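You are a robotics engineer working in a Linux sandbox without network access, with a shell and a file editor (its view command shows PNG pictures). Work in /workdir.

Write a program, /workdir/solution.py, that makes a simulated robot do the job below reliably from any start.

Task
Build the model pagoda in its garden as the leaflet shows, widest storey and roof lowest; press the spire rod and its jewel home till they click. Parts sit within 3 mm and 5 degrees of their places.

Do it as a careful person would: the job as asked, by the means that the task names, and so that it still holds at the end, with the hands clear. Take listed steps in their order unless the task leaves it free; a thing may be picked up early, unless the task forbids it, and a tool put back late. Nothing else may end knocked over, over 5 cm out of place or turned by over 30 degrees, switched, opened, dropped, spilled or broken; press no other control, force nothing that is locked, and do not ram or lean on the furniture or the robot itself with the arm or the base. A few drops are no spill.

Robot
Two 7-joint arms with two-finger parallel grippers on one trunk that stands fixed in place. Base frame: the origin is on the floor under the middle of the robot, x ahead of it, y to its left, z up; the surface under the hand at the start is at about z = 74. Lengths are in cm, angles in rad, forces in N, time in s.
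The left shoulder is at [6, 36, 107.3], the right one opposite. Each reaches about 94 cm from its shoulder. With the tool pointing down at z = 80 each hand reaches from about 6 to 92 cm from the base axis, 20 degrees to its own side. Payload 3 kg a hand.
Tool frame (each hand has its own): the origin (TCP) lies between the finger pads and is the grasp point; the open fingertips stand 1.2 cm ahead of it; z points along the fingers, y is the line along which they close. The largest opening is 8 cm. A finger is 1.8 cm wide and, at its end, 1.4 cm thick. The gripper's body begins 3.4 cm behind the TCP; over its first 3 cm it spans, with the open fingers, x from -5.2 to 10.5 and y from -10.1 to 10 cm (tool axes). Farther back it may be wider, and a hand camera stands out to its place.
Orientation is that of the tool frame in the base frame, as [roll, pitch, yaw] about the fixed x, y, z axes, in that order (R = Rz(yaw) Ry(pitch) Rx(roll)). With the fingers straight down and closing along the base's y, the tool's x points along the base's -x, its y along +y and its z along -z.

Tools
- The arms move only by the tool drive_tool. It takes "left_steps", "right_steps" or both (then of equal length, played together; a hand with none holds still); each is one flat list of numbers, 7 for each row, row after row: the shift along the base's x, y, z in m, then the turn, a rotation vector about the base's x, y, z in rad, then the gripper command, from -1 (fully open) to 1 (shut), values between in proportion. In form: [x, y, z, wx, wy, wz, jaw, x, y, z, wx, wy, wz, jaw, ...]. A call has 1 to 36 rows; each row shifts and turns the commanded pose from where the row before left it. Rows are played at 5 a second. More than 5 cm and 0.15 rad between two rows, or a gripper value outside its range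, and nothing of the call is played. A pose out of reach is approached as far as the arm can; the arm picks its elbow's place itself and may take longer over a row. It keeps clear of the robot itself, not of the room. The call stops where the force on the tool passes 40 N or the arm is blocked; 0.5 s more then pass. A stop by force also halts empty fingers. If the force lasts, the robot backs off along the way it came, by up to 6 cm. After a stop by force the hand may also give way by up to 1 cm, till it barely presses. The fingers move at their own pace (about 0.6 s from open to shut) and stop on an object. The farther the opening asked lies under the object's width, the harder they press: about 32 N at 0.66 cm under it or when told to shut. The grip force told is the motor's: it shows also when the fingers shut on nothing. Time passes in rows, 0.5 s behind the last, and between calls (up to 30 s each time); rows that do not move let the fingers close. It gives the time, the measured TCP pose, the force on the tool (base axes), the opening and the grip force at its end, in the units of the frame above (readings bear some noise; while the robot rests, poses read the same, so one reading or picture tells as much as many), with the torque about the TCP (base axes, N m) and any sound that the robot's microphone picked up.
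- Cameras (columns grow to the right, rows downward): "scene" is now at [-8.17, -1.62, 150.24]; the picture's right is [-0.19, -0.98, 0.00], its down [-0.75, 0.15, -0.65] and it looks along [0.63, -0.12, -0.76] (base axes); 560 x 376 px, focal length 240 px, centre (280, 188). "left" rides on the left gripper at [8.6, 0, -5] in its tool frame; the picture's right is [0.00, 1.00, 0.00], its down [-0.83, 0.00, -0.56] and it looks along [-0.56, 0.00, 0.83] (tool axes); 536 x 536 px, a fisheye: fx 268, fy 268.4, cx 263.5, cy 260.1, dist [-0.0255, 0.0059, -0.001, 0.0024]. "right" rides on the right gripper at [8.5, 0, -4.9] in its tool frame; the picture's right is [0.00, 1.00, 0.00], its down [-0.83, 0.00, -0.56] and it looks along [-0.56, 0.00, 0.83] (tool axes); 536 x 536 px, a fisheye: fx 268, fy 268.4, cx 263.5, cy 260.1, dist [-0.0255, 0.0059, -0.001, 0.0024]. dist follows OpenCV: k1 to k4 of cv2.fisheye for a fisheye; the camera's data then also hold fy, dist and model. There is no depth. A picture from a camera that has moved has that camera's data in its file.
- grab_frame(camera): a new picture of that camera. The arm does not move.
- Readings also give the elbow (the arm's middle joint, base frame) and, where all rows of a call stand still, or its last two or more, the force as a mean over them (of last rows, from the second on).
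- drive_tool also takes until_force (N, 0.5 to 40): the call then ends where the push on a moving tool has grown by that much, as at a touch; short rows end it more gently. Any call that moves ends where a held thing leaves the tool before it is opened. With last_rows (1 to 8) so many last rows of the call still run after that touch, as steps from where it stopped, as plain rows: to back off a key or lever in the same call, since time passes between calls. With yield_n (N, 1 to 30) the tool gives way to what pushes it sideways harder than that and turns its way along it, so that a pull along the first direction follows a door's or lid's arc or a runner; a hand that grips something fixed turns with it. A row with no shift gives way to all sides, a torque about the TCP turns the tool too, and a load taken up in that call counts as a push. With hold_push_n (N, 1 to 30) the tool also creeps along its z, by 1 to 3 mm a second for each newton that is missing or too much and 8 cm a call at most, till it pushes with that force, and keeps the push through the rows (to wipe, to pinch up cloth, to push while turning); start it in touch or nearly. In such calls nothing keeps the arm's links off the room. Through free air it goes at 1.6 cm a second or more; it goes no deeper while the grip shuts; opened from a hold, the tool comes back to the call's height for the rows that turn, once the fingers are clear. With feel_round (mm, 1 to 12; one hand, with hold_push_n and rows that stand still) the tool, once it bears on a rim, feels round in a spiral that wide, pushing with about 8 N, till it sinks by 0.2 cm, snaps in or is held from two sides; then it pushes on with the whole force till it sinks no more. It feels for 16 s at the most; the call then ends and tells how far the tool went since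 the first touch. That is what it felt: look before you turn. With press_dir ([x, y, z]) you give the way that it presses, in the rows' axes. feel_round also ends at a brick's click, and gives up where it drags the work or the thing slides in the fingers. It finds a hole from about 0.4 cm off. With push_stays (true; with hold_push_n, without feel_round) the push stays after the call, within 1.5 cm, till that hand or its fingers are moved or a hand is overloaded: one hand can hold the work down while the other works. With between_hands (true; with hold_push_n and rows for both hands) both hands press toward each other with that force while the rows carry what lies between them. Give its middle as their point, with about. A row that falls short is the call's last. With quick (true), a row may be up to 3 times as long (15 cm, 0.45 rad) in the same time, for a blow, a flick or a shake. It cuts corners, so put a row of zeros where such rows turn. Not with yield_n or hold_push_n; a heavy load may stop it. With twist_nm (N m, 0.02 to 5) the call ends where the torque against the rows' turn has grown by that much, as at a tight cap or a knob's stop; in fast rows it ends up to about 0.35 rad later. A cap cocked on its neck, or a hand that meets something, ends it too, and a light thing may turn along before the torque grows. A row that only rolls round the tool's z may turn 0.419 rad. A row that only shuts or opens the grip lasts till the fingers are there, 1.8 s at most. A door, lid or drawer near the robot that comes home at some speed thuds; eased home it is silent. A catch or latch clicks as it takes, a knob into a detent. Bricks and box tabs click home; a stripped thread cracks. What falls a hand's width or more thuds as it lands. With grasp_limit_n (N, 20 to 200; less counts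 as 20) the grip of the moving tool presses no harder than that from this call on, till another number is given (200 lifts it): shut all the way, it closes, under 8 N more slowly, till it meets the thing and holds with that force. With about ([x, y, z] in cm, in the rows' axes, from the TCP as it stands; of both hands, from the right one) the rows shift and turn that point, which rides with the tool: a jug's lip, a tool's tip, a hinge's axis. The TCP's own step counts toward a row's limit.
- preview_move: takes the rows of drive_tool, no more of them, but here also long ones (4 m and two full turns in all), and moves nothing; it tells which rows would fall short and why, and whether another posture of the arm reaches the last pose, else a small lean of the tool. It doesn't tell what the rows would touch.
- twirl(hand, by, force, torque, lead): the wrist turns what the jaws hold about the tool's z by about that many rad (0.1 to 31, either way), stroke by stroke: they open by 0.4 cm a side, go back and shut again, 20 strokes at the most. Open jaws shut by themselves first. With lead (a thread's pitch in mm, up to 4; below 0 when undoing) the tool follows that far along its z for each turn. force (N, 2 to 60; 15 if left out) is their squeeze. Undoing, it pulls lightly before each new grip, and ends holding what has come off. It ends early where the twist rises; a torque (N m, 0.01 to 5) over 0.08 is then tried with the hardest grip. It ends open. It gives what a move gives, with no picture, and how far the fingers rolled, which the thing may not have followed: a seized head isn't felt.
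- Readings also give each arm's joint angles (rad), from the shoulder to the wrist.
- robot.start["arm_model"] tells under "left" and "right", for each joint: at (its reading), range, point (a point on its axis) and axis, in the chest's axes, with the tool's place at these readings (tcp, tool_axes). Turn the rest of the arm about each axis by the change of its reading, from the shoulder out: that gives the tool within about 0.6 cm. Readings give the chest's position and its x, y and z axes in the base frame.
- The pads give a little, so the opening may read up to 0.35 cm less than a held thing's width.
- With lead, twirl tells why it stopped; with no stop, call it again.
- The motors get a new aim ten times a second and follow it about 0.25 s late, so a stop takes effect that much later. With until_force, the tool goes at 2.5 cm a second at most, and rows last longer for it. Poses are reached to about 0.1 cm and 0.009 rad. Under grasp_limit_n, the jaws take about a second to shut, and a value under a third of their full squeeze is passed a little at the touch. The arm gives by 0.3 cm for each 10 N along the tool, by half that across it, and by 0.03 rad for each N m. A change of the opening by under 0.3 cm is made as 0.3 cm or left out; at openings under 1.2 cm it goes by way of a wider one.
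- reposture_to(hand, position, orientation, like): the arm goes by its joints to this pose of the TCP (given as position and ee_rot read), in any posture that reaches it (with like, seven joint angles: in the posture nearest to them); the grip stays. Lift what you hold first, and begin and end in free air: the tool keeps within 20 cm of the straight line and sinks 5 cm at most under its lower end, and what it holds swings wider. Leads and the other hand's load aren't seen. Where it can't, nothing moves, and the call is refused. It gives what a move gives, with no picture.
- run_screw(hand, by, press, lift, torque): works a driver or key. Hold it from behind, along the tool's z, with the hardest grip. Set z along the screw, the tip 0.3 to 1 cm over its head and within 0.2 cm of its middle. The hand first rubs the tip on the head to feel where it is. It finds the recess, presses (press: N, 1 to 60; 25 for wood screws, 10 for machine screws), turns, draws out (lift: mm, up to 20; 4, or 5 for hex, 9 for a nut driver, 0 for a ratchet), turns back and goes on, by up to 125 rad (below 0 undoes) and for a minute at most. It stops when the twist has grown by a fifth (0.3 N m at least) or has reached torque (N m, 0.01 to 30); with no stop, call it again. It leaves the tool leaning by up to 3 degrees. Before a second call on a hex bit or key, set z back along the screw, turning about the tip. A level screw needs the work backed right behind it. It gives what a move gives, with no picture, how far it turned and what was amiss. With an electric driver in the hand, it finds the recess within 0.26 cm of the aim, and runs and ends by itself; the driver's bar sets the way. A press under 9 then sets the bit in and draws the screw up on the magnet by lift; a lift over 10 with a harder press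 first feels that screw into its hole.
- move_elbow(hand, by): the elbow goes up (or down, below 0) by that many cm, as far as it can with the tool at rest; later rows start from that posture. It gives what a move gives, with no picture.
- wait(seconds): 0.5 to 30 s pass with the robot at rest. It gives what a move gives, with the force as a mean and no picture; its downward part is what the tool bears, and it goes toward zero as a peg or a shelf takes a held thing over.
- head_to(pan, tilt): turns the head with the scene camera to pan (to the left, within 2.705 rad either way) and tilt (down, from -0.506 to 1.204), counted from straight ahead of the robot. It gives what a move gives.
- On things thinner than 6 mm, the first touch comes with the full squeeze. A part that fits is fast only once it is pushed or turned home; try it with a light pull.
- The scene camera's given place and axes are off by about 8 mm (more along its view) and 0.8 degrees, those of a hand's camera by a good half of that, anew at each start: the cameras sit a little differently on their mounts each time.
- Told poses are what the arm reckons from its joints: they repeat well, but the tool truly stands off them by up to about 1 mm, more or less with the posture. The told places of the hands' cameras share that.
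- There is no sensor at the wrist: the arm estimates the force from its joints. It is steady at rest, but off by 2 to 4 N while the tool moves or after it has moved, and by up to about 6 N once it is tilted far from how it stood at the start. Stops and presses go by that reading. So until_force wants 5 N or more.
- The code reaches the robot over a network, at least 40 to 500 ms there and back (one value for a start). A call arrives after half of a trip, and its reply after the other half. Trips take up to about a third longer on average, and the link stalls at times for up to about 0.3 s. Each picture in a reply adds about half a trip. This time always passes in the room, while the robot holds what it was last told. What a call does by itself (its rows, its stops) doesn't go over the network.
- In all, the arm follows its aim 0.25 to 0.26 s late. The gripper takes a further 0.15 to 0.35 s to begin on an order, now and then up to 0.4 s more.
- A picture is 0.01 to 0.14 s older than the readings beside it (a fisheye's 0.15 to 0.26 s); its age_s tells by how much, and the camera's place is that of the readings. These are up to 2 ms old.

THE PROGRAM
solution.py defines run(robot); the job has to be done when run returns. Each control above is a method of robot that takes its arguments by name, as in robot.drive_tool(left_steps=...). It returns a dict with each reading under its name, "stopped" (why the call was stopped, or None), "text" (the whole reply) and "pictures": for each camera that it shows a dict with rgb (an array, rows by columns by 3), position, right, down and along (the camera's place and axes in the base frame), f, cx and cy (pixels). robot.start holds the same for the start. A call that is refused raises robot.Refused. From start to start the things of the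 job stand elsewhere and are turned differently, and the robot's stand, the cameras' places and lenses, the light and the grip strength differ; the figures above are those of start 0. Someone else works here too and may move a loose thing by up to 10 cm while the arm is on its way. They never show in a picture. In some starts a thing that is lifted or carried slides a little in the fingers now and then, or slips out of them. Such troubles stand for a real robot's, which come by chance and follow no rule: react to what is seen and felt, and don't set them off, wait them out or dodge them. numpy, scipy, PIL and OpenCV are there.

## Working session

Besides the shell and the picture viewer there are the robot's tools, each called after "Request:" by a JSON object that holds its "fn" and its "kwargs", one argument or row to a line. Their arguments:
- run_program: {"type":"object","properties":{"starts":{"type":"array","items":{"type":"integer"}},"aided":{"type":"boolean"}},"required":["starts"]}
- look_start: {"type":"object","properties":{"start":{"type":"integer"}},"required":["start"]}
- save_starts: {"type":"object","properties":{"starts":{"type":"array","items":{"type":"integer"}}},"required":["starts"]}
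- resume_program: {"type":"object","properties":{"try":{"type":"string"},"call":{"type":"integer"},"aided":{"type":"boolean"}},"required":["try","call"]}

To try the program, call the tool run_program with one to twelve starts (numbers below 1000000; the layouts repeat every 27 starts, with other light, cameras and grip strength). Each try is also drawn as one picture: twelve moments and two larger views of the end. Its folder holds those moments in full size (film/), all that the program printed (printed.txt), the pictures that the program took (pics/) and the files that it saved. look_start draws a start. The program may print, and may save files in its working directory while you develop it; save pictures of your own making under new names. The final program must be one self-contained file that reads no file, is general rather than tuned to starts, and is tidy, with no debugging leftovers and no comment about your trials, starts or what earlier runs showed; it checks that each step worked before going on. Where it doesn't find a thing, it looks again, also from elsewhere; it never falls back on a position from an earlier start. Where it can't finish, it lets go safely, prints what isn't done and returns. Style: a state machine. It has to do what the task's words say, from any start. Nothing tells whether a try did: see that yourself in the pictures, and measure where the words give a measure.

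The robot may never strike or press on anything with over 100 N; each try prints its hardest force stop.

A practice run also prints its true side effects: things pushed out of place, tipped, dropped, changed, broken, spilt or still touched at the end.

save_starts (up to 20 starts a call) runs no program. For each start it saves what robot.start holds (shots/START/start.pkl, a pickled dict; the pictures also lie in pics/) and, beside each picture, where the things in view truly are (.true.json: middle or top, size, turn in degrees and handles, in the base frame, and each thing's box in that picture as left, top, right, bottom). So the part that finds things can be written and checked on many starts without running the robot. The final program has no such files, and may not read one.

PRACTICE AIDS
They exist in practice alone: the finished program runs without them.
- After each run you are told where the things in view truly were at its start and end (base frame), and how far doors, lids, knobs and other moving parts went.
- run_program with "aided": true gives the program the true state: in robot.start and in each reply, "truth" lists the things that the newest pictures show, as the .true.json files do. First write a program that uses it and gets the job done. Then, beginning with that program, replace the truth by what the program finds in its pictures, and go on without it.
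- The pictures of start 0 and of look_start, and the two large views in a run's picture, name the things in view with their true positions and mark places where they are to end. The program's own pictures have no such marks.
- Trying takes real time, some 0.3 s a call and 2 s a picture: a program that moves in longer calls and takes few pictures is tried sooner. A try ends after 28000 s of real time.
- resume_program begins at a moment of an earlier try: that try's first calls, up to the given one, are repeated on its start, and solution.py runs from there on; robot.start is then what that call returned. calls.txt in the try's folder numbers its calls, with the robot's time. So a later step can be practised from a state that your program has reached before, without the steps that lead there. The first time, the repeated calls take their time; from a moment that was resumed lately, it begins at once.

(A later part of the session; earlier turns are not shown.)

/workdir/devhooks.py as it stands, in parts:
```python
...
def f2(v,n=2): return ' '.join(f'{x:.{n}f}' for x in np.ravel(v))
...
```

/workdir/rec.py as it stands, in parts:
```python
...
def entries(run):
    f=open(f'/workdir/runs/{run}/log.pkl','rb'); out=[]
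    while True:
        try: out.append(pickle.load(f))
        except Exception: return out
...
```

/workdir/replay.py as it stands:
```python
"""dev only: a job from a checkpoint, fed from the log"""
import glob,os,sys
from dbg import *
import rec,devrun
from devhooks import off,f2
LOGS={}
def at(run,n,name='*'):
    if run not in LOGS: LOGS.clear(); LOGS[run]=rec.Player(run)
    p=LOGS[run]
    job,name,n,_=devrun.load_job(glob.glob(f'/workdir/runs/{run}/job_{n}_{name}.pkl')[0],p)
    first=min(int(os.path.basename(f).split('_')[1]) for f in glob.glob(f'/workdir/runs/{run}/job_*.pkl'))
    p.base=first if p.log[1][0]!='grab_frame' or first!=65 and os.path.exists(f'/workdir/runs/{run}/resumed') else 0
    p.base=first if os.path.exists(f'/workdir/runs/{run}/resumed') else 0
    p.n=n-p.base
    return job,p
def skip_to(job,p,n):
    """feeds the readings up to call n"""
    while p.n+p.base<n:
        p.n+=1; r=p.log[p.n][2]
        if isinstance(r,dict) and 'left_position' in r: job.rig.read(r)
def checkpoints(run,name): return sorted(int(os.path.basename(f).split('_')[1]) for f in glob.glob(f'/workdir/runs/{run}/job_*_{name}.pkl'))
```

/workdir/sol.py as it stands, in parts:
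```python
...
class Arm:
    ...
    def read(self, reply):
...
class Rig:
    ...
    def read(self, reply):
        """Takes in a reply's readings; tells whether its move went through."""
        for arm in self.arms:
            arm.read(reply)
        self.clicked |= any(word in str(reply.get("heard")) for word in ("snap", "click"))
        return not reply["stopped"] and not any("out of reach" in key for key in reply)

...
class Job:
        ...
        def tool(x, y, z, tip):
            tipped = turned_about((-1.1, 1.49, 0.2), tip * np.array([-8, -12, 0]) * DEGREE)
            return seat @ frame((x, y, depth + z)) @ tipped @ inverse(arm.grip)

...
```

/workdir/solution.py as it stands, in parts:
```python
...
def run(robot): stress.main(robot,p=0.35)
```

```bash
cd /workdir && cat > brief2.py <<'E'
import sys,re,subprocess
t=subprocess.run(['python3','brief.py']+sys.argv[1:],capture_output=True,text=True).stdout
t=re.sub(r'( TF)+',' TF',t); t=re.sub(r' az\S+ r\S+ d\S+ t\S+','',t); t=re.sub(r" missing \[(.*?)\]",lambda m:'('+m.group(1).replace("'",'')+')',t)
t=re.sub(r'( TF)? !stopped in row \d+ \(\w+ hand\): the held thing left the tool.{0,32}?(?= [A-Z]{3}|\n)',' LOST',t)
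t=re.sub(r'(( S-?[\d.]+)+ BACK_OFF@\d+ ){3,}',lambda m:f' BACK_OFFx{m.group(0).count("BACK")}',t)
t=re.sub(r'( TF)(?= STRAY| SEARCH)','',t)
print('\n'.join(l[:520] for l in t.split('\n')))
E
python3 brief2.py 032_start0 032_start2 032_start3 032_start4 032_start5 032_start6 032_start7; grep -vc " ok " v/g5a.txt; wc -l v/g5a.txt;  grep -v " ok " v/g5a.txt | cut -c1-200
```

```text
##### 032_start0  SEARCH@68(widest storey, middling storey) TF
89 t206 VIA jewel r c1.7 t0/0 at 74.6 -23.0 74.8 S0.18
265 t623 widest roof r c0.0 t0/0 at 54.4 -52.7 75.4 DROP 11/19 from 61 -20 81 truth [([61.0 -22.7 77.8] 21)] TF RECOVER@279  SEARCH@282(widest roof) SEARCH@364(widest roof) SEARCH@422(widest roof) SEARCH@485(widest roof) TF FINISH@543 
##### 032_start2  TF
65 t105 VIA stair r c0.0 t0/0 at 65.2 -4.6 75.0
80 t164 VIA jewel r c2.6 t0/0 at 72.2 -20.0 74.8 S0.16
227 t490 widest storey r c0.4 t0/0 at 45.8 14.3 75.0 DROP 15/23 from 62 -20 85 truth [([51.7 1.0 76.3] 26)] TF RECOVER@244  SEARCH@247(widest storey) STRAY@261 widest storey 51 1 77 -> 51.8 1.0 76.2 26d q0.75
295 t631 widest roof r c0.0 t0/0 at 47.7 -62.1 75.4
332 t698 wide storey l c0.8 t0/0 at 39.3 -12.9 75.0 DROP 27/32 from 62 -20 83 truth [([62.4 -17.4 82.1] 1)] TF RECOVER@350  SEARCH@353(wide storey) STRAY@371 wide storey 62 -17 84 -> 62.5 -17.1 82.0 44d q0.27 SEARCH@436(wide storey) SEARCH@471(wide storey) SEARCH@515(wide storey) STRAY@527 wide storey 65 -18 81 -> 64.3 -17.0 80.8 60d q0.36 STRAY@537 wide storey 61 -15 80 -> 62.0 -16.6 80.2 84d q0.31 TF FINISH@612 
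##### 032_start3  TF
59 t103 VIA jewel r c2.0 t0/0 at 73.1 -18.5 74.8 S0.21
74 t164 tree r c0.0 t0/0 at 44.2 7.0 78.1 DROP 4/17 from 50 1 79 truth [([55.3 -0.4 75.5] 101)] TF RECOVER@90 
93 t206 VIA tree r c4.4 t26/75 at 55.3 -0.3 75.5
108 t248 tree r c0.0 t0/0 at 42.8 12.5 78.1
179 t393 lantern r c0.3 t0/0 at 80.8 -8.9 76.4 S0.93 S0.94 BACK_OFF@204  | miss -0.01 -0.05 0.02 0d ax 0.05 -0.02 q0.70
220 t468 lantern r c1.3 t22/22 at 84.0 -1.7 76.4 S0.81 S0.80 BACK_OFF@246  S0.78 | miss 0.03 0.00 -0.00 1d ax -0.03 -0.00 q0.72
262 t550 widest storey r c0.4 t0/0 at 36.3 -4.7 75.0 LOST RECOVER@274 
308 t641 widest roof r c0.0 t0/0 at 59.1 -67.4 75.4 RECOVER@317 
351 t726 wide storey r c0.9 t0/0 at 40.8 -15.5 75.0 DROP 14/16 from 62 -25 82 truth [([62.4 -25.0 81.0] 0)] TF RECOVER@365  SEARCH@368(wide storey) SEARCH@458(wide storey) STRAY@498 wide storey 62 -23 84 -> 62.4 -24.9 82.4 37d q0.28 SEARCH@510(wide storey) TF
534 t1124 VIA narrowest roof r c0.0 t0/0 at 77.6 -31.4 76.0 SEARCH@547(wide storey) STRAY@583 wide storey 62 -28 81 -> 62.0 -26.3 79.6 77d q0.37 STRAY@598 wide storey 65 -25 81 -> 63.2 -24.8 80.0 27d q0.42 FINISH@619 
##### 032_start4 
68 t94 tree r c0.0 t0/0 at 39.7 27.0 78.2 DROP 7/21 from 51 12 81 truth [([42.4 10.6 75.5] 101)] TF RECOVER@88 
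91 t162 VIA tree r c4.6 t26/75 at 42.4 10.8 75.4
106 t202 tree r c0.0 t0/0 at 48.1 25.3 78.0 S0.81 S0.76 S0.66 BACK_OFF@135  S0.82 S0.80 BACK_OFF@148  S-0.03 | miss -0.07 -0.08 -0.05 0d ax 0.08 -0.07 q0.72
169 t295 stair r c1.0 t0/0 at 57.8 15.2 75.0 DROP 5/19 from 58 5 81 truth [([57.5 7.4 75.0] 0)] TF RECOVER@183 
220 t381 lantern r c0.0 t0/0 at 54.7 6.7 76.3 DROP 9/14 from 55 -10 79 truth [([54.7 -13.2 76.7] 87) ([66.8 18.0 76.3] 0)] TF RECOVER@234  SEARCH@237(lantern) TF
318 t544 lantern l c0.0 t0/0 at 66.6 18.0 76.4 | miss -0.02 -0.04 0.01 0d ax 0.04 -0.02 q0.59 SEARCH@349(lantern) STRAY@369 lantern 69 -15 74 -> 68.9 -16.4 74.9 146d q0.29 STRAY@424 lantern 92 37 80 -> 91.0 37.9 79.6 133d q0.02 SEARCH@438(lantern) STRAY@462 lantern 88 43 76 -> 88.4 44.3 75.5 125d q0.41 STRAY@477 lantern 78 13 75 -> 76.9 11.6 74.5 127d q0.29 STRAY@504 lantern 77 11 74 -> 76.9 11.7 74.3 122d q0.30 STRAY@534 lantern 69 -13 76 -> 68.4 -13.9 75.1 122d q0.31 STRAY@544 lantern 69 -20 74 -> 68.9 -19.2 73.6
##### 032_start5 
67 t105 VIA narrowest roof r c0.0 t0/0 at 78.5 -11.4 76.0
73 t146 VIA jewel r c3.6 t7/8 at 84.4 -18.4 74.8
193 t400 lantern l c2.8 t37/38 at 87.2 1.8 76.4 DROP 14/56 from 79 -7 82 truth [([81.5 0.3 75.1] 87) ([54.7 -10.5 77.1] 0)] TF RECOVER@207 
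210 t430 VIA lantern r c3.6 t15/15 at 81.5 0.3 75.1
225 t468 VIA lantern l c4.3 t20/67 at 38.1 22.6 75.1
242 t513 lantern l c0.0 t0/0 at 57.8 17.5 76.3 S0.73 S0.70 BACK_OFF@267  | miss 0.04 -0.04 0.04 0d ax 0.04 0.04 q0.70
282 t587 widest storey r c0.3 t0/0 at 49.8 1.1 75.1 DROP 11/14 from 62 -15 79 truth [([62.4 -15.0 77.7] 0)] TF RECOVER@299  SEARCH@302(widest storey) SEARCH@387(widest storey) SEARCH@454(widest storey) SEARCH@522(widest storey) STRAY@558 widest storey 63 -15 82 -> 63.4 -13.8 80.3 63d q0.25 TF FINISH@585 
##### 032_start6  TF
58 t87 VIA jewel r c2.0 t0/0 at 84.0 -22.3 74.8
108 t212 stair l c1.7 t8/8 at 56.7 -9.1 75.0 SEARCH@111(stair)
114 t224 stair r c1.5 t15/15 at 60.0 -4.1 75.0 DROP 7/30 from 59 -9 81 truth [([61.6 -8.5 75.0] 0)] TF RECOVER@131 
182 t334 lantern r c0.0 t0/0 at 64.2 -5.1 76.4 DROP 6/14 from 57 -17 79 truth [([60.0 -18.3 76.7] 87) ([68.0 7.6 76.3] 0)] TF RECOVER@199 
202 t370 lantern r c0.0 t0/0 at 68.0 7.8 76.4 S0.77 S0.76 BACK_OFF@227  S0.76 | miss -0.02 0.02 0.02 0d ax -0.02 0.02 q0.66
243 t437 VIA lantern l c3.7 t15/15 at 60.1 -18.2 76.7
258 t477 lantern r c3.9 t20/68 at 42.8 5.3 75.0 DROP 25/67 from 48 -4 85 truth [([47.0 -6.2 75.1] 87) ([54.6 -20.4 77.1] 0)] TF RECOVER@276 
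373 t704 wide storey r c0.7 t0/0 at 45.3 -11.3 75.0 DROP 27/40 from 59 -22 83 truth [([54.1 -20.4 78.3] 48)] TF RECOVER@388  SEARCH@391(wide storey) STRAY@405 wide storey 56 -18 76 -> 55.1 -19.2 76.5 75d q0.48 STRAY@445 wide storey 53 -21 79 -> 54.1 -20.4 78.2 48d q0.74
478 t996 wide roof r c0.0 t0/0 at 66.9 -47.5 75.4 DROP 20/23 from 62 -25 83 truth [([62.3 -24.9 82.8] 0)] TF RECOVER@492  SEARCH@495(wide roof) STRAY@523 wide roof 73 3 75 -> 72.9 1.1 73.7 53d q0.09 SEARCH@582(wide roof) STRAY@624 wide roof 73 3 75 -> 73.5 1.6 75.3 47d q0.12 SEARCH@642(wide roof) STRAY@699 wide roof 73 3 75 -> 72.4 0.7 74.4 49d q0.09 SEARCH@711(wide roof) STRAY@771 wide roof 73 3 75 -> 72.8 1.9 74.9 34d q0.09 TF FINISH@783 
##### 032_start7 
262 t455 wide storey r c1.0 t0/0 at 80.3 -12.2 75.1 RECOVER@271 
342 t592 middling storey l c0.7 t0/0 at 72.1 23.4 75.0 DROP 11/24 from 67 3 87 truth [([73.8 6.9 76.0] 164)] TF RECOVER@360  SEARCH@363(middling storey) STRAY@375 middling storey 74 7 77 -> 73.7 6.9 75.8 16d q0.85
444 t801 narrow storey r c0.6 t0/0 at 45.6 11.4 75.1 DROP 18/21 from 63 -15 89 truth [([67.9 -41.4 76.1] 90)] TF RECOVER@458  SEARCH@461(narrow storey)
553 t1010 narrowest storey l c0.7 t0/0 at 65.2 3.9 75.0 DROP 6/18 from 65 2 93 truth [([65.2 4.0 75.1] 0)] TF RECOVER@569 
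606 t1105 narrowest roof r c0.0 t0/0 at 75.9 -22.4 75.9 DROP 9/20 from 71 -20 95 truth [([65.0 -29.1 76.5] 10)] TF RECOVER@622  SEARCH@625(narrowest roof) STRAY@639 narrowest roof 65 -29 78 -> 65.0 -29.1 76.4 10d q0.78
639 t1168 narrowest roof r c1.2 t10/0 at 65.0 -29.1 76.4 | miss 0.18 -0.04 0.02 0d ax -0.02 0.04 q0.70
747 t1405 ring stack l c0.5 t0/0 at 80.6 25.2 75.7 DROP 14/29 from 74 11 103 truth [([74.7 12.7 75.7] 0)] TF RECOVER@764  SEARCH@767(ring stack)
805 t1520 jewel l c7.1 t37/52 at 84.6 7.0 74.8 SNAP PRESS@830  | miss 0.01 0.01 0.20 0d ax 0.00 0.06 q0.80 FINISH@840 

2
160 v/g5a.txt
75 STUCK middling storey ['87 -2 75'] 30 ['via tree 1.1', 'via ring stack 2.3', 'via lantern 0.6']
138 STUCK widest storey ['93 19 75'] 21 ['via lantern 0.6']
```

```bash
cd /workdir && export PYTHONPATH=$PYTHONPATH:. && cat v/drops.py; python3 v/drops.py 18 2>&1 | cut -c1-200 | tail -50
```

```text
import glob,re,sys,rec,numpy as np
from devhooks import f2
for d in sorted(glob.glob('runs/0*')):
    if d[5:8]<sys.argv[1]: continue
    try: L=open(d+'/trace.txt').read().split('\n')
    except: continue
    log=None
    for i,l in enumerate(L):
        m=re.match(r'\[(\d+)\].* recover',l)
        if not m: continue
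        prev=[x for x in L[:i] if '===' in x]
        if not prev: continue
        prev=prev[-1].split('=== ')[1].replace('VIA ',''); kind=re.match(r'(.*?) [lr] c',prev).group(1); side='left' if ' l c' in prev else 'right'
        nxt=[x for x in L[i:] if '===' in x and kind in x]
        log=log or rec.entries(d[5:]); n=int(m.group(1))
        ev=[(k,log[k]) for k in range(max(1,n-3),min(n+1,len(log))) if log[k][0]=='drive_tool' and 'left the tool' in str(log[k][2]['stopped'])]
        if not ev: continue
        k,(name,kw,r)=ev[0]
        print(d[5:],kind,re.search(r' t(\d+)/',prev).group(1),'from',prev.split(' at ')[1],'stop',f2(r[side+'_position'],0),re.search(r'row (\d+)',r['stopped']).group(1),'/',len(kw[side+'_steps'])//7,r.get('heard'),'->',nxt[0].split(' at ')[1] if nxt else None)
```

```bash
cd /workdir && python3 brief2.py 032_start1 | cut -c1-420; grep -h "40 N\|force" runs/032_start6/trace.txt | head -3 | cut -c1-200
```

```text
##### 032_start1 
107 t188 stair r c1.3 t8/8 at 49.8 29.0 75.0 DROP 6/21 from 52 14 79 truth [([51.0 15.0 75.0] 0)] TF RECOVER@122 
125 t221 VIA stair l c1.6 t0/0 at 51.2 15.0 75.0
176 t327 lantern l c0.0 t0/0 at 80.8 13.6 76.4 DROP 11/37 from 72 6 83 truth [([58.5 25.7 76.3] 0) ([73.6 6.9 77.8] 0)] TF RECOVER@191  SEARCH@194(lantern) STRAY@217 lantern 69 -12 74 -> 68.8 -11.6 74.0 147d q0.25 TF
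264 t521 lantern l c0.0 t0/0 at 58.5 25.7 76.4 | miss -0.00 -0.01 0.02 0d ax -0.00 -0.01 q0.63 SEARCH@294(lantern) STRAY@314 lantern 69 -16 74 -> 68.1 -14.6 73.6 126d q0.24 STRAY@369 lantern 92 39 74 -> 90.5 39.0 73.6 117d q0.12 STRAY@378 lantern 85 40 85 -> 84.0 38.5 84.6 136d q0.19 SEARCH@392(lantern) STRAY@427 lantern 88 44 77 -> 88.2 44.5 76.0 141d q0.34 STRAY@489 lantern 69 -17 74 -> 68.2 -17.1 73.9 133d q0.21 S
628 t1484 lantern l c0.0 t0/0 at 73.6 6.9 77.9 DROP 20/32 from 58 -15 85 truth [([54.6 -10.5 77.1] 0) ([43.0 -17.7 75.1] 87)] TF RECOVER@643 
852 t1900 middling roof r c0.0 t0/0 at 57.3 -40.0 75.4 DROP 6/18 from 59 -32 87 truth [([58.5 -34.6 75.4] 0)] TF RECOVER@869 
939 t2053 narrow roof r c0.0 t0/0 at 76.2 -60.6 75.4 DROP 14/26 from 68 -33 91 truth [([69.1 -34.4 75.4] 0)] TF RECOVER@953 
1085 t2328 dome l c2.3 t0/0 at 55.9 2.5 74.6 DROP 13/22 from 60 -8 103 truth [([60.4 17.8 74.6] 180)] TF RECOVER@1099  SEARCH@1102(dome) STRAY@1147 dome 74 20 75 -> 74.3 20.1 74.6 76d q0.00 STRAY@1156 dome 77 17 80 -> 76.2 17.0 79.3 120d q0.27 SEARCH@1200(dome) STRAY@1220 dome 60 18 75 -> 60.5 17.8 74.5 178d q0.78
1220 t2620 VIA dome r c1.9 t0/0 at 60.5 17.8 74.5 S0.26
1235 t2667 VIA dome r c1.6 t0/0 at 50.3 25.1 74.7
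1248 t2692 VIA dome r c1.8 t0/0 at 50.6 12.6 74.6
1261 t2718 VIA dome r c1.9 t0/0 at 50.7 25.2 74.6
1274 t2742 VIA dome r c1.9 t0/0 at 50.5 12.7 74.6
1287 t2768 VIA dome r c1.9 t0/0 at 50.4 25.1 74.6
1300 t2793 VIA dome r c1.9 t0/nan at 50.6 12.7 74.6
1313 t2818 VIA dome r c1.9 t0/0 at 50.5 25.1 74.6
1326 t2842 VIA dome r c1.9 t0/0 at 50.6 12.7 74.6
1339 t2868 VIA dome r c1.9 t0/0 at 50.5 25.1 74.6
1352 t2892 VIA dome r c1.9 t0/0 at 50.5 12.6 74.6
1365 t2917 VIA dome r c1.9 t0/0 at 50.6 25.2 74.6
1378 t2941 VIA dome r c1.9 t0/0 at 50.4 12.6 74.6
1391 t2967 VIA dome r c1.9 t0/0 at 50.5 25.1 74.6
1404 t2991 VIA dome r c1.9 t0/0 at 50.4 12.7 74.6
1417 t3016 VIA dome r c1.9 t0/0 at 50.5 25.2 74.6
1430 t3041 VIA dome r c1.9 tnan/nan at 50.6 12.7 74.6
1443 t3067 VIA dome r c1.9 t0/0 at 50.5 25.2 74.6
1456 t3091 VIA dome r c1.9 t0/0 at 50.4 12.7 74.6
1469 t3117 VIA dome r c1.9 tnan/nan at 50.5 25.2 74.6
1482 t3142 VIA dome r c1.9 t0/nan at 50.5 12.6 74.6
1495 t3167 VIA dome r c1.9 t0/0 at 50.5 25.2 74.6
1508 t3191 VIA dome r c1.9 t0/0 at 50.5 12.7 74.6
1521 t3216 VIA dome r c1.9 t0/0 at 50.5 25.2 74.5
1534 t3240 VIA dome r c1.9 t0/0 at 50.5 12.7 74.6
1547 t3266 VIA dome r c1.9 t0/0 at 50.5 25.2 74.6
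1560 t3290 VIA dome r c1.9 t0/0 at 50.5 12.6 74.6
1573 t3315 VIA dome r c1.9 t0/0 at 50.5 25.1 74.6
1586 t3339 VIA dome r c1.9 t0/0 at 50.5 12.7 74.6
1599 t3364 VIA dome r c1.9 t0/0 at 50.5 25.2 74.6
1612 t3388 VIA dome r c1.9 t0/0 at 50.5 12.7 74.6
1625 t3413 VIA dome r c1.9 t0/0 at 50.6 25.2 74.6
1638 t3437 VIA dome r c1.9 t0/0 at 50.5 12.7 74.6
1651 t3462 VIA dome r c1.9 t0/0 at 50.4 25.2 74.6
1664 t3486 VIA dome r c1.9 t0/0 at 50.5 12.7 74.5
1677 t3511 VIA dome r c1.9 t0/0 at 50.6 25.2 74.6
1690 t3535 VIA dome r c1.9 t0/0 at 50.5 12.7 74.6
1703 t3560 VIA dome r c1.9 t0/0 at 50.5 25.2 74.6
1716 t3585 VIA dome r c1.9 t0/0 at 50.5 12.7 74.6
1729 t3610 VIA dome r c1.9 tnan/nan at 50.5 25.2 74.6
1742 t3635 VIA dome r c1.9 t0/0 at 50.5 12.7 74.6
1755 t3660 VIA dome r c1.9 t0/0 at 50.5 25.1 74.6
1768 t3685 VIA dome r c1.9 t0/0 at 50.6 12.6 74.6
1781 t3710 VIA dome r c1.8 t0/0 at 50.6 25.3 74.6
1794 t3734 VIA dome r c1.9 t0/0 at 50.6 12.8 74.5
1807 t3759 VIA dome r c1.9 t0/nan at 50.4 25.2 74.6
1820 t3783 VIA dome r c1.9 t0/0 at 50.6 12.7 74.6
1833 t3807 VIA dome r c1.9 t0/0 at 50.6 25.2 74.6
1846 t3831 VIA dome r c1.9 t0/0 at 50.5 12.7 74.6
1859 t3856 VIA dome r c1.9 t0/0 at 50.5 25.2 74.6
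1872 t3880 VIA dome r c1.9 t0/0 at 50.4 12.7 74.6
1885 t3906 VIA dome r c1.9 t0/0 at 50.5 25.2 74.6
1898 t3930 VIA dome r c1.9 t0/0 at 50.6 12.7 74.6
1911 t3955 VIA dome r c1.9 t0/0 at 50.5 25.2 74.6
1924 t3979 VIA dome r c1.9 t0/0 at 50.5 12.7 74.6
1937 t4004 VIA dome r c1.9 t0/0 at 50.4 25.2 74.6
1950 t4029 VIA dome r c1.9 t0/0 at 50.4 12.7 74.5
1963 t4053 VIA dome r c1.9 t0/0 at 50.5 25.2 74.6
1976 t4078 VIA dome r c1.9 t0/0 at 50.5 12.7 74.6
1989 t4103 VIA dome r c1.9 tnan/nan at 50.5 25.3 74.6
2002 t4127 VIA dome r c1.9 t0/0 at 50.5 12.7 74.6
2015 t4151 VIA dome r c1.9 t0/0 at 50.4 25.1 74.6
2028 t4176 VIA dome r c1.9 t0/0 at 50.5 12.7 74.6
2041 t4201 VIA dome r c1.9 t0/0 at 50.6 25.2 74.6
2054 t4225 VIA dome r c1.9 t0/0 at 50.4 12.6 74.6
2067 t4250 VIA dome r c1.9 t0/0 at 50.4 25.2 74.6
2080 t4274 VIA dome r c1.9 t0/0 at 50.5 12.7 74.5
2093 t4299 VIA dome r c1.9 tnan/nan at 50.5 25.1 74.6
2106 t4323 VIA dome r c1.9 t0/0 at 50.6 12.7 74.6
2119 t4348 VIA dome r c1.9 t0/0 at 50.5 25.2 74.6
2132 t4372 VIA dome r c1.9 t0/0 at 50.5 12.7 74.6
2145 t4397 VIA dome r c1.9 t0/0 at 50.4 25.2 74.6
2158 t4421 VIA dome r c1.9 t0/0 at 50.7 12.7 74.5
2171 t4446 VIA dome r c1.9 t0/0 at 50.5 25.1 74.6
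2184 t4470 VIA dome r c1.9 t0/0 at 50.5 12.6 74.6 RECOVER@2193  SEARCH@2196(dome) STRAY@2216 dome 50 12 75 -> 50.2 12.3 74.6 178d q0.79
2216 t4541 VIA dome r c1.9 tnan/nan at 50.2 12.3 74.6
2232 t4581 VIA dome r c1.9 t0/nan at 50.5 25.1 74.6
2245 t4605 VIA dome r c1.9 t0/0 at 50.5 12.7 74.6
2258 t4631 VIA dome r c1.8 t0/0 at 50.5 25.2 74.6 LOST RECOVER@2269  SEARCH@2272(dome)
2277 t4667 dome l c2.2 t0/0 at 50.7 14.5 74.6 BACK_OFFx3 S5.61 S5.53 | miss 0.09 0.05 -0.03 0d ax 0.18 0.01 q0.33
2338 t4782 ring stack l c0.5 t0/0 at 63.5 18.6 75.6 DROP 43/54 from 63 -11 103 truth [([62.2 8.7 74.8] 90)] TF RECOVER@2353  SEARCH@2356(ring stack) TF
2368 t4840 ring stack l c2.9 t7/82 at 62.5 9.2 74.8 | miss -0.01 -0.08 -0.08 0d ax 0.19 -0.09 q0.05 SEARCH@2412(ring stack) TF | miss 0.03 0.03 0.01 1d ax 0.22 -0.09 q0.03 SEARCH@2512(ring stack) STRAY@2545 ring stack 50 1 77 -> 48.7 -0.0 77.4 33d q0.36 STRAY@2560 ring stack 74 15 75 -> 73.2 15.5 74.1 34d q0.27 STRAY@2569 ring stack 73 15 74 -> 73.5 14.3 74.0 73d q0.00 SEARCH@2608(ring stack) STRAY@2641 ring stack 49
```

```bash
cd /workdir && export PYTHONPATH=$PYTHONPATH:. && cat > v/drops2.py <<'E'
import glob,re,sys,rec,numpy as np
from devhooks import f2
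for d in sorted(glob.glob('runs/0*')):
    if not sys.argv[1]<=d[5:8]: continue
    try: L=open(d+'/trace.txt').read().split('\n')
    except: continue
    log=None; out=[]
    for i,l in enumerate(L):
        m=re.match(r'\[(\d+)\].* recover',l)
        if not m: continue
        j=max(k for k in range(i) if '===' in L[k]) if any('===' in x for x in L[:i]) else None
        if j is None or any('DROP' in x for x in L[j:i]) or not any(' carry' in x for x in L[j:i]): continue
        prev=L[j].split('=== ')[1].replace('VIA ',''); kind=re.match(r'(.*?) [lr] c',prev).group(1); side='left' if ' l c' in prev else 'right'
        nxt=[x for x in L[i:] if '===' in x and kind in x]
        if log is None:
            log=rec.entries(d[5:]); base=int(re.match(r'\[(\d+)',L[0]).group(1))
        n=int(m.group(1))-base; c=[int(re.match(r'\[(\d+)',x).group(1)) for x in L[j:i] if ' carry' in x][0]-base
        t0=[r['t'] for _,_,r in log[:c+1] if isinstance(r,dict) and 't' in r][-1]
        k=next((k for k in range(c-3,n+1) if isinstance(log[k][2],dict) and ('left the tool' in str(log[k][2].get('stopped')) or k>=c and log[k][2].get(side+'_finger_force',30)<8)),None)
        if k is None: print(d[5:],kind,'?'); continue
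        r=log[k][2]; at=np.array(prev.split(' at ')[1].split(),float); stop=np.array(r[side+'_position'])
        new=np.array(nxt[0].split(' at ')[1].split(),float) if nxt else None
        print(d[5:].replace('_start','_'),kind,f'dt {r["t"]-t0:.1f} way {np.linalg.norm((stop-at)[:2]):.0f} z {stop[2]-74:.0f} at {f2(stop[:2],0)} ->',None if new is None else f'{f2(new[:2]-stop[:2],0)} z{new[2]-74:.1f}')
E
python3 v/drops2.py 018 2>&1 | cut -c1-200 | tail -60
```

```text
021_1 dome dt 2.0 way 0 z 15 at 56 2 -> 1 -1 z0.6
021_2 middling storey dt 2.6 way 8 z 15 at 69 16 -> 4 7 z1.0
021_7 middling storey dt 1.7 way 0 z 15 at 72 23 -> 0 0 z1.1
021_7 narrow storey dt 1.9 way 0 z 17 at 46 11 -> 0 0 z1.1
021_7 narrow roof dt 2.2 way 0 z 20 at 76 -56 -> 0 -0 z1.4
021_7 narrowest roof dt 2.1 way 0 z 21 at 80 -24 -> -0 0 z2.0
022_27 jewel dt 4.7 way 25 z 6 at 53 -35 -> -23 -7 z0.8
022_27 middling roof dt 3.4 way 10 z 16 at 48 -23 -> -4 -3 z1.4
022_27 narrow roof dt 2.0 way 0 z 20 at 73 -50 -> 0 0 z1.4
022_32 stair dt 0.0 way 0 z 7 at 56 15 -> None
022_35 ring stack dt 6.5 way 21 z 31 at 67 9 -> 1 -0 z0.8
022_35 ring stack dt 0.0 way 0 z 6 at 68 9 -> 1 0 z0.8
023_38 tree dt 90.1 way 2 z 10 at 47 10 -> None
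023_40 narrow roof dt 3.6 way 19 z 20 at 64 -39 -> 0 -4 z1.4
023_43 jewel dt 0.0 way 0 z 6 at 76 -16 -> 2 -1 z0.8
023_43 widest storey dt 3.9 way 24 z 13 at 70 -8 -> None
023_45 tree dt 0.0 way 0 z 10 at 44 -4 -> None
023_46 narrowest roof dt 0.0 way 0 z 9 at 77 -16 -> 2 -1 z2.0
023_46 jewel dt 5.1 way 0 z 36 at 50 16 -> -0 0 z1.1
026_45 tree dt 2.2 way 0 z 10 at 44 -4 -> -0 -0 z4.2
026_45 tree dt 1.8 way 0 z 10 at 44 -4 -> None
030_52 lantern dt 2.8 way 9 z 9 at 77 17 -> -3 -32 z2.4
030_52 widest storey dt 3.2 way 8 z 13 at 61 4 -> -0 5 z1.1
030_52 wide roof dt 3.2 way 6 z 14 at 72 -38 -> 2 -4 z1.4
030_52 ring stack dt 6.0 way 5 z 31 at 50 -24 -> -2 5 z0.8
030_53 wide roof dt 0.0 way 0 z 8 at 79 -34 -> -0 0 z1.4
032_1 dome dt 0.0 way 0 z 6 at 50 13 -> -0 -0 z0.6
032_1 dome dt 1.6 way 13 z 5 at 50 13 -> 0 2 z0.6
032_3 widest storey dt 1.9 way 1 z 9 at 37 -6 -> -1 1 z1.1
032_3 widest roof dt 0.0 way 0 z 7 at 59 -67 -> -0 0 z1.4
032_7 wide storey dt 0.0 way 0 z 6 at 80 -12 -> 0 0 z1.1
```

```bash
cd /workdir && export PYTHONPATH=$PYTHONPATH:. && tail -14 runs/032_start7/trace.txt | cut -c1-170; echo; awk '/^\[2277\]/,/^\[2338\]/' runs/032_start1/trace.txt | cut -c1-170; python3 - <<'E'
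import rec
l=rec.entries('032_start6')
for i,(n,k,r) in enumerate(l):
    if isinstance(r,dict) and r.get('stopped') and 'asked' not in r['stopped'] and 'left the tool' not in r['stopped']: print(i,n,r['stopped'][:200],r['left_position'],r['right_position'],[x for x in k])
E
cat v/show.py js.py; ls runs/032_start7/film
```

```text
[811] t1534 cpu268 lift 
[812] t1536 cpu268 carry open 1.5 F25.1 spin0.00 yaw-138
[815] t1545 cpu268 watch 
[817] t1552 cpu269 align observer az-105 rise12 d26 t44
   [819] joint 0.01 -0.15 2.20 / 0.6 0.7 0.0 grip 0.05 -0.00 0.02 / 0.1 0.7 -0.0 q0.81 base q0.71 drift 0.02 -0.00 -0.03 garden 59.74 -14.97 73.92
[823] t1561 cpu273 align 
   [825] joint -0.09 0.00 1.38 / 0.2 0.0 -0.0 grip 0.03 -0.01 0.03 / 0.2 0.7 -0.0 q0.75 base q0.69 drift -0.00 -0.00 -0.02 garden 59.74 -14.95 73.94
[825] t1561 cpu277 insert 
   [830] creep ok 0.00 -0.04 0.14 / -0.3 -0.4 -0.0 F -2.5 -3.0 7.0 T 0.21 -0.44 0.27 snap 
[830] t1572 cpu277 press 
[830] t1572 cpu277 release 
[836] t1580 cpu278 verify 
[840] t1589 cpu281 choose miss 0.01 0.01 0.20 0d ax 0.00 0.06 q0.80
[840] t1589 cpu281 finish 

[2277] t4667 cpu1107 choose 
[2277] t4667 cpu1110 approach === dome l c2.2 w2.1 t0/0 y-105/-0 at 50.7 14.5 74.6
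[2280] t4675 cpu1110 grasp q0.38 at 50.92 13.98 74.61
[2283] t4681 cpu1110 lift 
[2284] t4683 cpu1110 carry open 1.97 F28.1 spin0.00 yaw0
[2286] t4691 cpu1111 watch 
[2288] t4698 cpu1112 align observer az-105 rise0 d26 t56
   [2290] joint 0.24 0.03 6.85 / -1.1 0.3 -0.0 grip 0.06 0.01 0.03 / -0.9 0.1 0.0 q0.44 base q0.63 drift -0.00 -0.01 0.03 garden 59.84 -14.97 73.98
[2294] t4706 cpu1115 align 
   [2296] joint -0.06 -0.02 5.91 / -1.0 0.1 0.0 grip -0.02 -0.03 -0.02 / -2.2 0.2 0.0 q0.48 base q0.74 drift 0.01 0.01 0.01 garden 59.85 -14.94 73.97
[2296] t4706 cpu1119 insert 
   [2301] creep STOP -0.10 -0.01 5.80 / -0.2 0.4 0.0 F -1.3 0.5 -1.4 T -0.28 -0.30 -0.13  
[2301] t4716 cpu1119 back_off 
[2302] t4718 cpu1119 align 
   [2304] joint -0.01 0.05 6.03 / -1.0 -0.0 -0.0 grip -0.02 -0.05 -0.03 / -3.1 0.3 0.0 q0.49 base q0.65 drift 0.00 0.00 0.01 garden 59.86 -14.95 73.98
[2304] t4718 cpu1123 insert 
   [2309] creep STOP -0.00 -0.03 5.75 / -0.3 -0.0 -0.0 F 1.6 -0.2 -2.1 T -0.09 0.10 -0.24  
   [2310] creep STOP -0.01 0.00 5.72 / 0.0 0.1 0.0 F 0.6 1.1 -0.2 T -0.27 0.00 -0.20  
[2310] t4730 cpu1123 back_off 
[2311] t4731 cpu1123 align 
   [2313] joint 0.06 -0.01 6.05 / -1.2 -0.0 0.0 grip -0.01 -0.02 0.00 / -4.4 0.4 0.0 q0.49 base q0.65 drift 0.00 -0.01 0.00 garden 59.86 -14.94 74.00
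[2313] t4731 cpu1127 insert 
   [2318] creep STOP 0.05 0.05 5.75 / 0.1 0.1 0.0 F 2.6 1.2 -1.1 T -0.24 0.14 -0.35  
   [2319] creep STOP 0.04 0.01 5.68 / -0.0 0.4 -0.0 F 0.9 0.5 0.2 T -0.27 0.10 -0.38  
   [2320] creep STOP 0.09 0.05 5.57 / 0.2 0.4 -0.0 F 1.4 -0.6 1.4 T -0.27 0.09 -0.18  
[2320] t4746 cpu1127 back_off 
[2321] t4747 cpu1127 align 
   [2323] joint 0.14 0.03 5.93 / -0.7 -0.2 -0.0 grip -0.00 -0.09 0.07 / -5.2 0.3 0.0 q0.48 base q0.74 drift -0.01 0.00 -0.01 garden 59.87 -14.97 74.04
[2323] t4747 cpu1131 insert 
   [2326] creep STOP -0.12 -0.00 5.61 / 0.1 0.1 0.0 F 1.1 -0.4 0.8 T -0.08 -0.02 -0.14  
   [2327] creep STOP -0.12 -0.07 5.53 / -0.3 0.4 -0.0 F -0.6 0.6 1.0 T -0.24 -0.16 -0.15  
   [2328] creep ok -0.16 -0.04 1.20 / -0.1 -0.2 0.0 F 0.4 -0.7 2.7 T -0.17 -0.08 -0.13  
[2328] t4765 cpu1131 release 
[2334] t4772 cpu1131 verify 
[2338] t4782 cpu1134 choose miss 0.09 0.05 -0.03 0d ax 0.18 0.01 q0.33
256 drive_tool stopped in row 1 (left hand): the force on the tool passed its limit at 40 N (the readings are from after the stop); the commanded pose is now the measured one [42.94, 5.38, 75.43] [32.94, -55.98, 101.98] ['left_steps']
"""run:call[:x,y,z,half] ... crops of raw views with the known bodies"""
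from replay import *
def view_at(run,n):
    cps=[c for c in checkpoints(run,'*') if c<n]
    job,p=at(run,cps[-1]); skip_to(job,p,n-1); name,kw,r=p.log[n-p.base]; assert name=='grab_frame',(n,name)
    return job,job.rig.look(job.rig.arms[kw['camera']=='left'])
if __name__=='__main__':
  ims=[]
  for a in sys.argv[1:]:
    run,n,*rest=a.split(':'); n=int(n)
    if not run[0].isdigit() or '_' not in run: run=sorted(glob.glob(f'runs/*_start{run}'))[-1][5:]
    while at(run,checkpoints(run,'*')[0])[1].log[n][0]!='grab_frame': n+=1
    job,v=view_at(run,n); crop=None
    if rest and rest[0]!='n':
        *c,h=map(float,rest[0].split(',')); sh=Shape(); sh.solid(0,box_corners([-h]*3,[h]*3)); crop=[Body(Kind('',sh.finish(),0,1),frame(c))]
    ims.append(draw(v,[] if rest and rest[-1]=='n' else job.scene.bodies,(),380,crop,a+f' {n}',pad=0))
  sheet(ims,'v/a.png',min(4,len(ims)))
import sys,cv2,glob,numpy as np
run=sys.argv[1]; ims=[cv2.imread(f'/workdir/runs/{run}/j_{n}.png') for n in sys.argv[2:]]
if len(ims)%2 and len(ims)>1: ims.append(ims[0]*0)
cv2.imwrite('/workdir/v/a.png',np.vstack([np.hstack(ims[i:i+2]) for i in range(0,len(ims),2)]))
00_0s.png
01_42s.png
02_94s.png
03_167s.png
04_267s.png
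05_372s.png
06_575s.png
07_788s.png
08_977s.png
09_1143s.png
10_1414s.png
11_1595s.png
```

```bash
cd /workdir && export PYTHONPATH=$PYTHONPATH:. && python3 v/show.py 032_start7:837:62.4,-15,99,4:n 032_start7:838:62.4,-15,99,4:n 032_start7:838:62.4,-15,85,6:n 032_start7:375:73.7,6.9,76,4:n 032_start1:2296:62.5,-15,101,3:n 032_start1:2336:62.5,-15,96,6:n 032_start1:2380:62.5,-15,96,7:n 032_start1:2386:62.5,-15,96,7:n; awk '/^\[243\]/,/^\[262\]/' runs/032_start6/trace.txt | cut -c1-170;  awk '/^\[2368\]/,/^\[2412\]/' runs/032_start1/trace.txt | cut -c1-170
```

```text
[243] t437 cpu88 choose miss -0.02 0.02 0.02 0d ax -0.02 0.02 q0.66
[243] t437 cpu96 approach === VIA lantern l c3.7 w4.1 t15/15 y-120/-0 at 60.1 -18.2 76.7
[248] t456 cpu97 grasp q0.70 at 60.03 -18.36 76.68
[251] t462 cpu97 lift 
[252] t464 cpu97 carry open 3.49 F40.1 spin0.00 yaw-77
[254] t472 cpu97 set_down 
   [255] creep ok miss -0.02 0.06 0.08 F -1.7 2.8 0.6 T -0.26 -0.18 -0.17  
[258] t477 cpu97 choose 
[258] t477 cpu98 approach === lantern r c3.9 w2.3 t20/68 y-145/-90 at 42.8 5.3 75.0
[264] t494 cpu98 grasp q0.62 at 42.78 5.28 75.04
[267] t500 cpu98 lift 
[268] t502 cpu98 carry open 2.23 F39.7 spin0.00 yaw36
   DROP 25/67 from 48 -4 85 truth [([47.0 -6.2 75.1] 87) ([54.6 -20.4 77.1] 0)]
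   [274] travel failed right calls 6 55 -30 81 None
[276] t516 cpu98 recover 
[279] t520 cpu99 choose 
[279] t520 cpu100 approach === lantern r c4.0 w2.3 t20/68 y-179/-90 at 47.1 -6.1 75.1
[282] t528 cpu100 grasp q0.63 at 47.11 -6.11 75.10
[285] t534 cpu100 lift 
[286] t536 cpu100 carry open 2.23 F40.3 spin0.00 yaw1
[289] t550 cpu101 watch 
[291] t557 cpu101 align observer az75 rise22 d20 t34
   [293] joint 0.41 -0.08 1.93 / -0.9 -1.2 0.0 grip 0.14 -0.09 -0.10 / -0.9 -1.4 0.0 q0.72 base q0.69 drift 0.00 0.01 -0.00 garden 59.84 -24.83 74.07
[297] t564 cpu103 align 
   [299] joint 0.05 -0.02 1.28 / 0.2 0.4 -0.3 grip 0.19 -0.14 -0.08 / -0.9 -1.1 -0.3 q0.72 base q0.69 drift -0.00 0.01 -0.00 garden 59.85 -24.81 74.07
[299] t564 cpu104 insert 
   [304] creep ok 0.04 -0.01 0.02 / 0.0 -0.2 0.3 F -2.0 -0.6 2.2 T 0.26 -0.13 0.19  
[304] t573 cpu104 release 
[307] t578 cpu104 verify 
[311] t586 cpu106 choose miss -0.03 0.02 -0.01 0d ax -0.02 -0.03 q0.83
[311] t586 cpu106 approach === widest storey r c0.4 w5.8 t0/0 y34/90 at 57.1 1.6 75.0
[315] t595 cpu106 grasp q0.82 at 57.11 1.66 75.06
[318] t602 cpu106 lift 
[319] t604 cpu106 carry open 5.71 F40.1 spin0.00 yaw34
[321] t609 cpu106 watch 
[323] t614 cpu107 align observer az120 rise22 d26 t34
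   [325] joint -0.05 -0.04 2.33 / -0.4 -0.0 -0.0 grip -0.07 -0.03 0.04 / -0.1 -0.2 -0.0 q0.63 base q0.67 drift -0.01 -0.02 -0.00 garden 59.85 -24.80 74.03
[326] t619 cpu109 align 
   [328] joint 0.00 0.02 1.29 / -0.0 -0.1 -0.1 grip -0.07 -0.06 0.07 / -0.2 -0.2 -0.0 q0.58 base q0.64 drift 0.00 -0.02 0.00 garden 59.89 -24.80 74.10
[328] t619 cpu112 insert 
   [330] creep ok -0.02 0.01 -0.04 / -0.1 0.0 -0.1 F -1.6 -0.3 3.6 T 0.13 -0.06 0.26  
[330] t625 cpu112 release 
[333] t630 cpu112 verify 
[338] t639 cpu114 choose miss -0.00 -0.02 -0.03 0d ax 0.02 -0.00 q0.73
[338] t639 cpu114 approach === widest roof r c0.0 w4.4 t0/0 y-90/90 at 46.6 -64.9 75.4
[342] t647 cpu114 grasp q0.79 at 46.54 -64.87 75.42
[345] t654 cpu114 lift 
[346] t656 cpu114 carry open 4.37 F39.8 spin0.00 yaw90
[348] t664 cpu114 watch 
[350] t670 cpu115 align observer az105 rise12 d22 t44
   [352] joint -0.03 -0.02 1.94 / 0.2 -0.3 -0.4 grip -0.10 0.03 0.06 / 0.3 -0.2 0.1 q0.62 base q0.56 drift -0.00 -0.01 -0.00 garden 59.83 -24.80 74.04
[356] t678 cpu117 align 
   [358] joint -0.00 -0.07 1.04 / 0.4 -0.1 -0.4 grip -0.06 0.05 0.06 / 0.4 -0.5 -0.3 q0.61 base q0.58 drift -0.00 -0.01 -0.00 garden 59.86 -24.81 74.03
[358] t678 cpu119 insert 
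   [363] creep ok 0.03 -0.05 0.02 / 0.2 -0.2 0.2 F 2.3 -0.2 3.3 T 0.03 -0.16 0.18  
[363] t687 cpu119 release 
[369] t695 cpu119 verify 
[373] t704 cpu121 choose miss -0.10 -0.03 0.02 0d ax -0.03 0.08 q0.64
[373] t704 cpu122 approach === wide storey r c0.7 w5.3 t0/0 y-33/180 at 45.3 -11.3 75.0
[376] t710 cpu122 grasp q0.87 at 45.53 -11.24 75.03
[379] t716 cpu122 lift 
[380] t718 cpu122 carry open 5.3 F40.5 spin0.00 yaw57
   DROP 27/40 from 59 -22 83 truth [([54.1 -20.4 78.3] 48)]
   [386] travel failed right calls 6 62 -25 84 None
[388] t732 cpu122 recover 
[391] t736 cpu124 choose 
[391] t736 cpu124 search missing ['wide storey']
   [393] travel failed left calls 0 62 -27 90 
   [393] travel failed left calls 0 65 -24 90 
   [393] travel failed left calls 0 58 -27 90 
   STRAY@405 wide storey 56 -18 76 -> 55.1 -19.2 76.5 75d q0.48
   [405] travel failed left calls 0 75 -17 88 
   [405] travel failed left calls 0 76 -15 88 
   [405] travel failed left calls 0 73 -17 88 
   [405] travel failed left calls 0 76 -13 88 
   [405] travel failed left calls 0 72 -15 88 
   [405] travel failed left calls 0 73 -12 88 
   [405] travel failed left calls 0 76 -20 93 
   [405] travel failed left calls 0 80 -16 93 
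   [405] travel failed left calls 0 72 -20 93 
   [405] travel failed left calls 0 78 -11 93 
   [405] travel failed left calls 0 68 -15 93 
   [408] travel failed left calls 0 77 -15 88 
   [408] travel failed left calls 0 76 -13 88 
   [408] travel failed left calls 0 76 -17 88 
   [408] travel failed left calls 0 73 -12 88 
   [408] travel failed left calls 0 73 -17 88 
   [408] travel failed left calls 0 72 -15 88 
   [408] travel failed left calls 0 80 -14 93 
   [408] travel failed left calls 0 78 -10 93 
   [408] travel failed left calls 0 78 -19 93 
   [411] travel failed left calls 0 72 -17 88 
   [411] travel failed left calls 0 74 -17 88 
   [411] travel failed left calls 0 72 -15 88 
   [411] travel failed left calls 0 76 -16 88 
   [411] travel failed left calls 0 73 -13 88 
   [411] travel failed left calls 0 76 -13 88 
   [411] travel failed left calls 0 70 -19 93 
   [411] travel failed left calls 0 75 -21 93 
   [425] travel failed left calls 0 62 -7 90 
   STRAY@445 wide storey 53 -21 79 -> 54.1 -20.4 78.2 48d q0.74
[445] t902 cpu217 choose 
[445] t902 cpu218 approach === wide storey r c0.9 w5.3 t3/45 y168/90 at 54.1 -20.4 78.2
[451] t947 cpu218 grasp q0.81 at 54.15 -20.28 78.26
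[454] t953 cpu218 lift 
[455] t955 cpu218 carry open 5.25 F40.4 spin0.00 yaw168
[457] t962 cpu218 watch 
[459] t968 cpu219 align observer az120 rise22 d20 t34
   [461] joint -0.03 -0.11 2.18 / 0.3 -0.4 -0.0 grip 0.09 -0.00 -0.09 / 0.1 -0.4 -0.1 q0.69 base q0.63 drift 0.01 -0.01 0.00 garden 59.84 -24.78 74.05
[465] t975 cpu221 align 
   [467] joint -0.08 -0.01 1.46 / -0.4 -0.2 -0.4 grip 0.05 -0.02 -0.10 / -0.1 -0.5 0.3 q0.69 base q0.50 drift -0.01 -0.00 -0.01 garden 59.84 -24.80 74.05
[467] t975 cpu224 insert 
   [471] creep ok -0.01 -0.01 0.00 / -0.1 0.0 -0.0 F -0.1 0.0 2.2 T 0.04 -0.25 0.13  
[471] t984 cpu224 release 
[474] t989 cpu224 verify 
[478] t996 cpu226 choose miss 0.11 0.05 -0.01 0d ax -0.06 0.05 q0.59
[478] t996 cpu226 approach === wide roof r c0.0 w3.9 t0/0 y5/90 at 66.9 -47.5 75.4
[481] t1002 cpu226 grasp q0.71 at 66.88 -47.51 75.44
[484] t1008 cpu226 lift 
[485] t1010 cpu226 carry open 3.86 F40.0 spin0.00 yaw5
   DROP 20/23 from 62 -25 83 truth [([62.3 -24.9 82.8] 0)]
   [490] travel failed right calls 5 62 -25 86 None
[492] t1022 cpu226 recover 
[495] t1026 cpu226 choose 
[495] t1026 cpu226 search missing ['wide roof']
   [498] travel failed left calls 0 65 -21 90 
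   [503] travel failed right calls 0 63 -21 90 
   [506] travel failed right calls 0 83 -21 90 
   STRAY@523 wide roof 73 3 75 -> 72.9 1.1 73.7 53d q0.09
   [526] travel failed right calls 0 63 -43 90 
   [529] travel failed right calls 0 43 -21 90 
   [534] travel failed left calls 0 83 1 90 
   [534] travel failed left calls 0 79 2 90 
   [534] travel failed left calls 0 85 -3 90 
   [539] travel failed right calls 0 83 -43 90 
   [549] travel failed right calls 0 43 -43 90 
   [569] travel failed right calls 0 83 -65 90 
[582] t1211 cpu257 choose 
[582] t1211 cpu257 search missing ['wide roof']
   [591] travel failed right calls 0 36 -46 90 
   [591] travel failed right calls 0 36 -49 90 
   [591] travel failed right calls 0 38 -43 90 
   [600] travel failed right calls 0 36 -24 90 
   [600] travel failed right calls 0 36 -27 90 
   STRAY@624 wide roof 73 3 75 -> 73.5 1.6 75.3 47d q0.12
   [633] travel failed left calls 0 36 20 90 
[642] t1309 cpu286 choose 
[642] t1309 cpu286 search missing ['wide roof']
   [668] travel failed right calls 0 81 -73 90 
   [668] travel failed right calls 0 84 -71 90 
   [674] travel failed left calls 0 41 -7 90 
   [686] travel failed left calls 0 61 -7 90 
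   [690] travel failed left calls 0 73 0 88 
   STRAY@699 wide roof 73 3 75 -> 72.4 0.7 74.4 49d q0.09
   [699] travel failed left calls 0 81 -7 90 
   [699] travel failed left calls 0 84 -5 90 
   [699] travel failed left calls 0 77 -6 90 
   [699] travel failed left calls 0 84 -1 90 
   [702] travel failed left calls 0 41 15 90 
   [705] travel failed left calls 0 61 15 90 
   [708] travel failed left calls 0 81 15 90 
[711] t1439 cpu316 choose 
[711] t1439 cpu316 search missing ['wide roof']
   [714] travel failed right calls 0 37 -53 90 
   [714] travel failed right calls 0 34 -51 90 
   [717] travel failed right calls 0 44 -44 90 
   [724] travel failed right calls 0 64 -44 90 
   [727] travel failed right calls 0 64 -66 90 
   [737] travel failed right calls 0 84 -44 90 
   [741] travel failed right calls 0 84 -66 90 
   STRAY@771 wide roof 73 3 75 -> 72.8 1.9 74.9 34d q0.09
   [771] travel failed left calls 0 84 -0 90 
   [771] travel failed left calls 0 81 2 90 
   [771] travel failed left calls 0 84 -4 90 
[783] t1600 cpu346 choose 
[783] t1600 cpu346 finish 
[2368] t4840 cpu1140 choose 
[2368] t4840 cpu1141 approach === ring stack l c2.9 w1.7 t7/82 y-112/60 at 62.5 9.2 74.8
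[2371] t4846 cpu1141 grasp q0.61 at 62.27 8.71 74.82
[2374] t4852 cpu1141 lift 
[2375] t4854 cpu1141 carry open 1.51 F28.0 spin0.00 yaw67
[2378] t4867 cpu1142 watch 
[2380] t4874 cpu1142 align observer az-75 rise22 d20 t34
   [2382] joint -0.21 0.10 5.54 / 0.6 -0.4 -0.0 grip 0.09 -0.03 -0.03 / 0.4 -0.5 -0.0 q0.68 base q0.00 drift 0.08 -0.03 0.01 garden 59.68 -14.93 74.00
[2386] t4881 cpu1146 align 
   [2388] joint -0.08 -0.03 4.72 / 0.4 1.0 0.0 grip 0.08 -0.01 -0.04 / 1.0 0.1 -0.0 q0.72 base q0.00 drift 0.09 -0.03 -0.01 garden 59.68 -14.96 74.02
[2388] t4881 cpu1149 insert 
   [2393] creep ok 0.01 0.03 -0.20 / 0.2 -0.2 -0.0 F 2.0 0.2 -2.9 T -0.49 -0.08 -0.27  
[2393] t4897 cpu1149 release 
[2399] t4905 cpu1149 verify 
[2412] t4930 cpu1157 choose miss -0.01 -0.08 -0.08 0d ax 0.19 -0.09 q0.05
```

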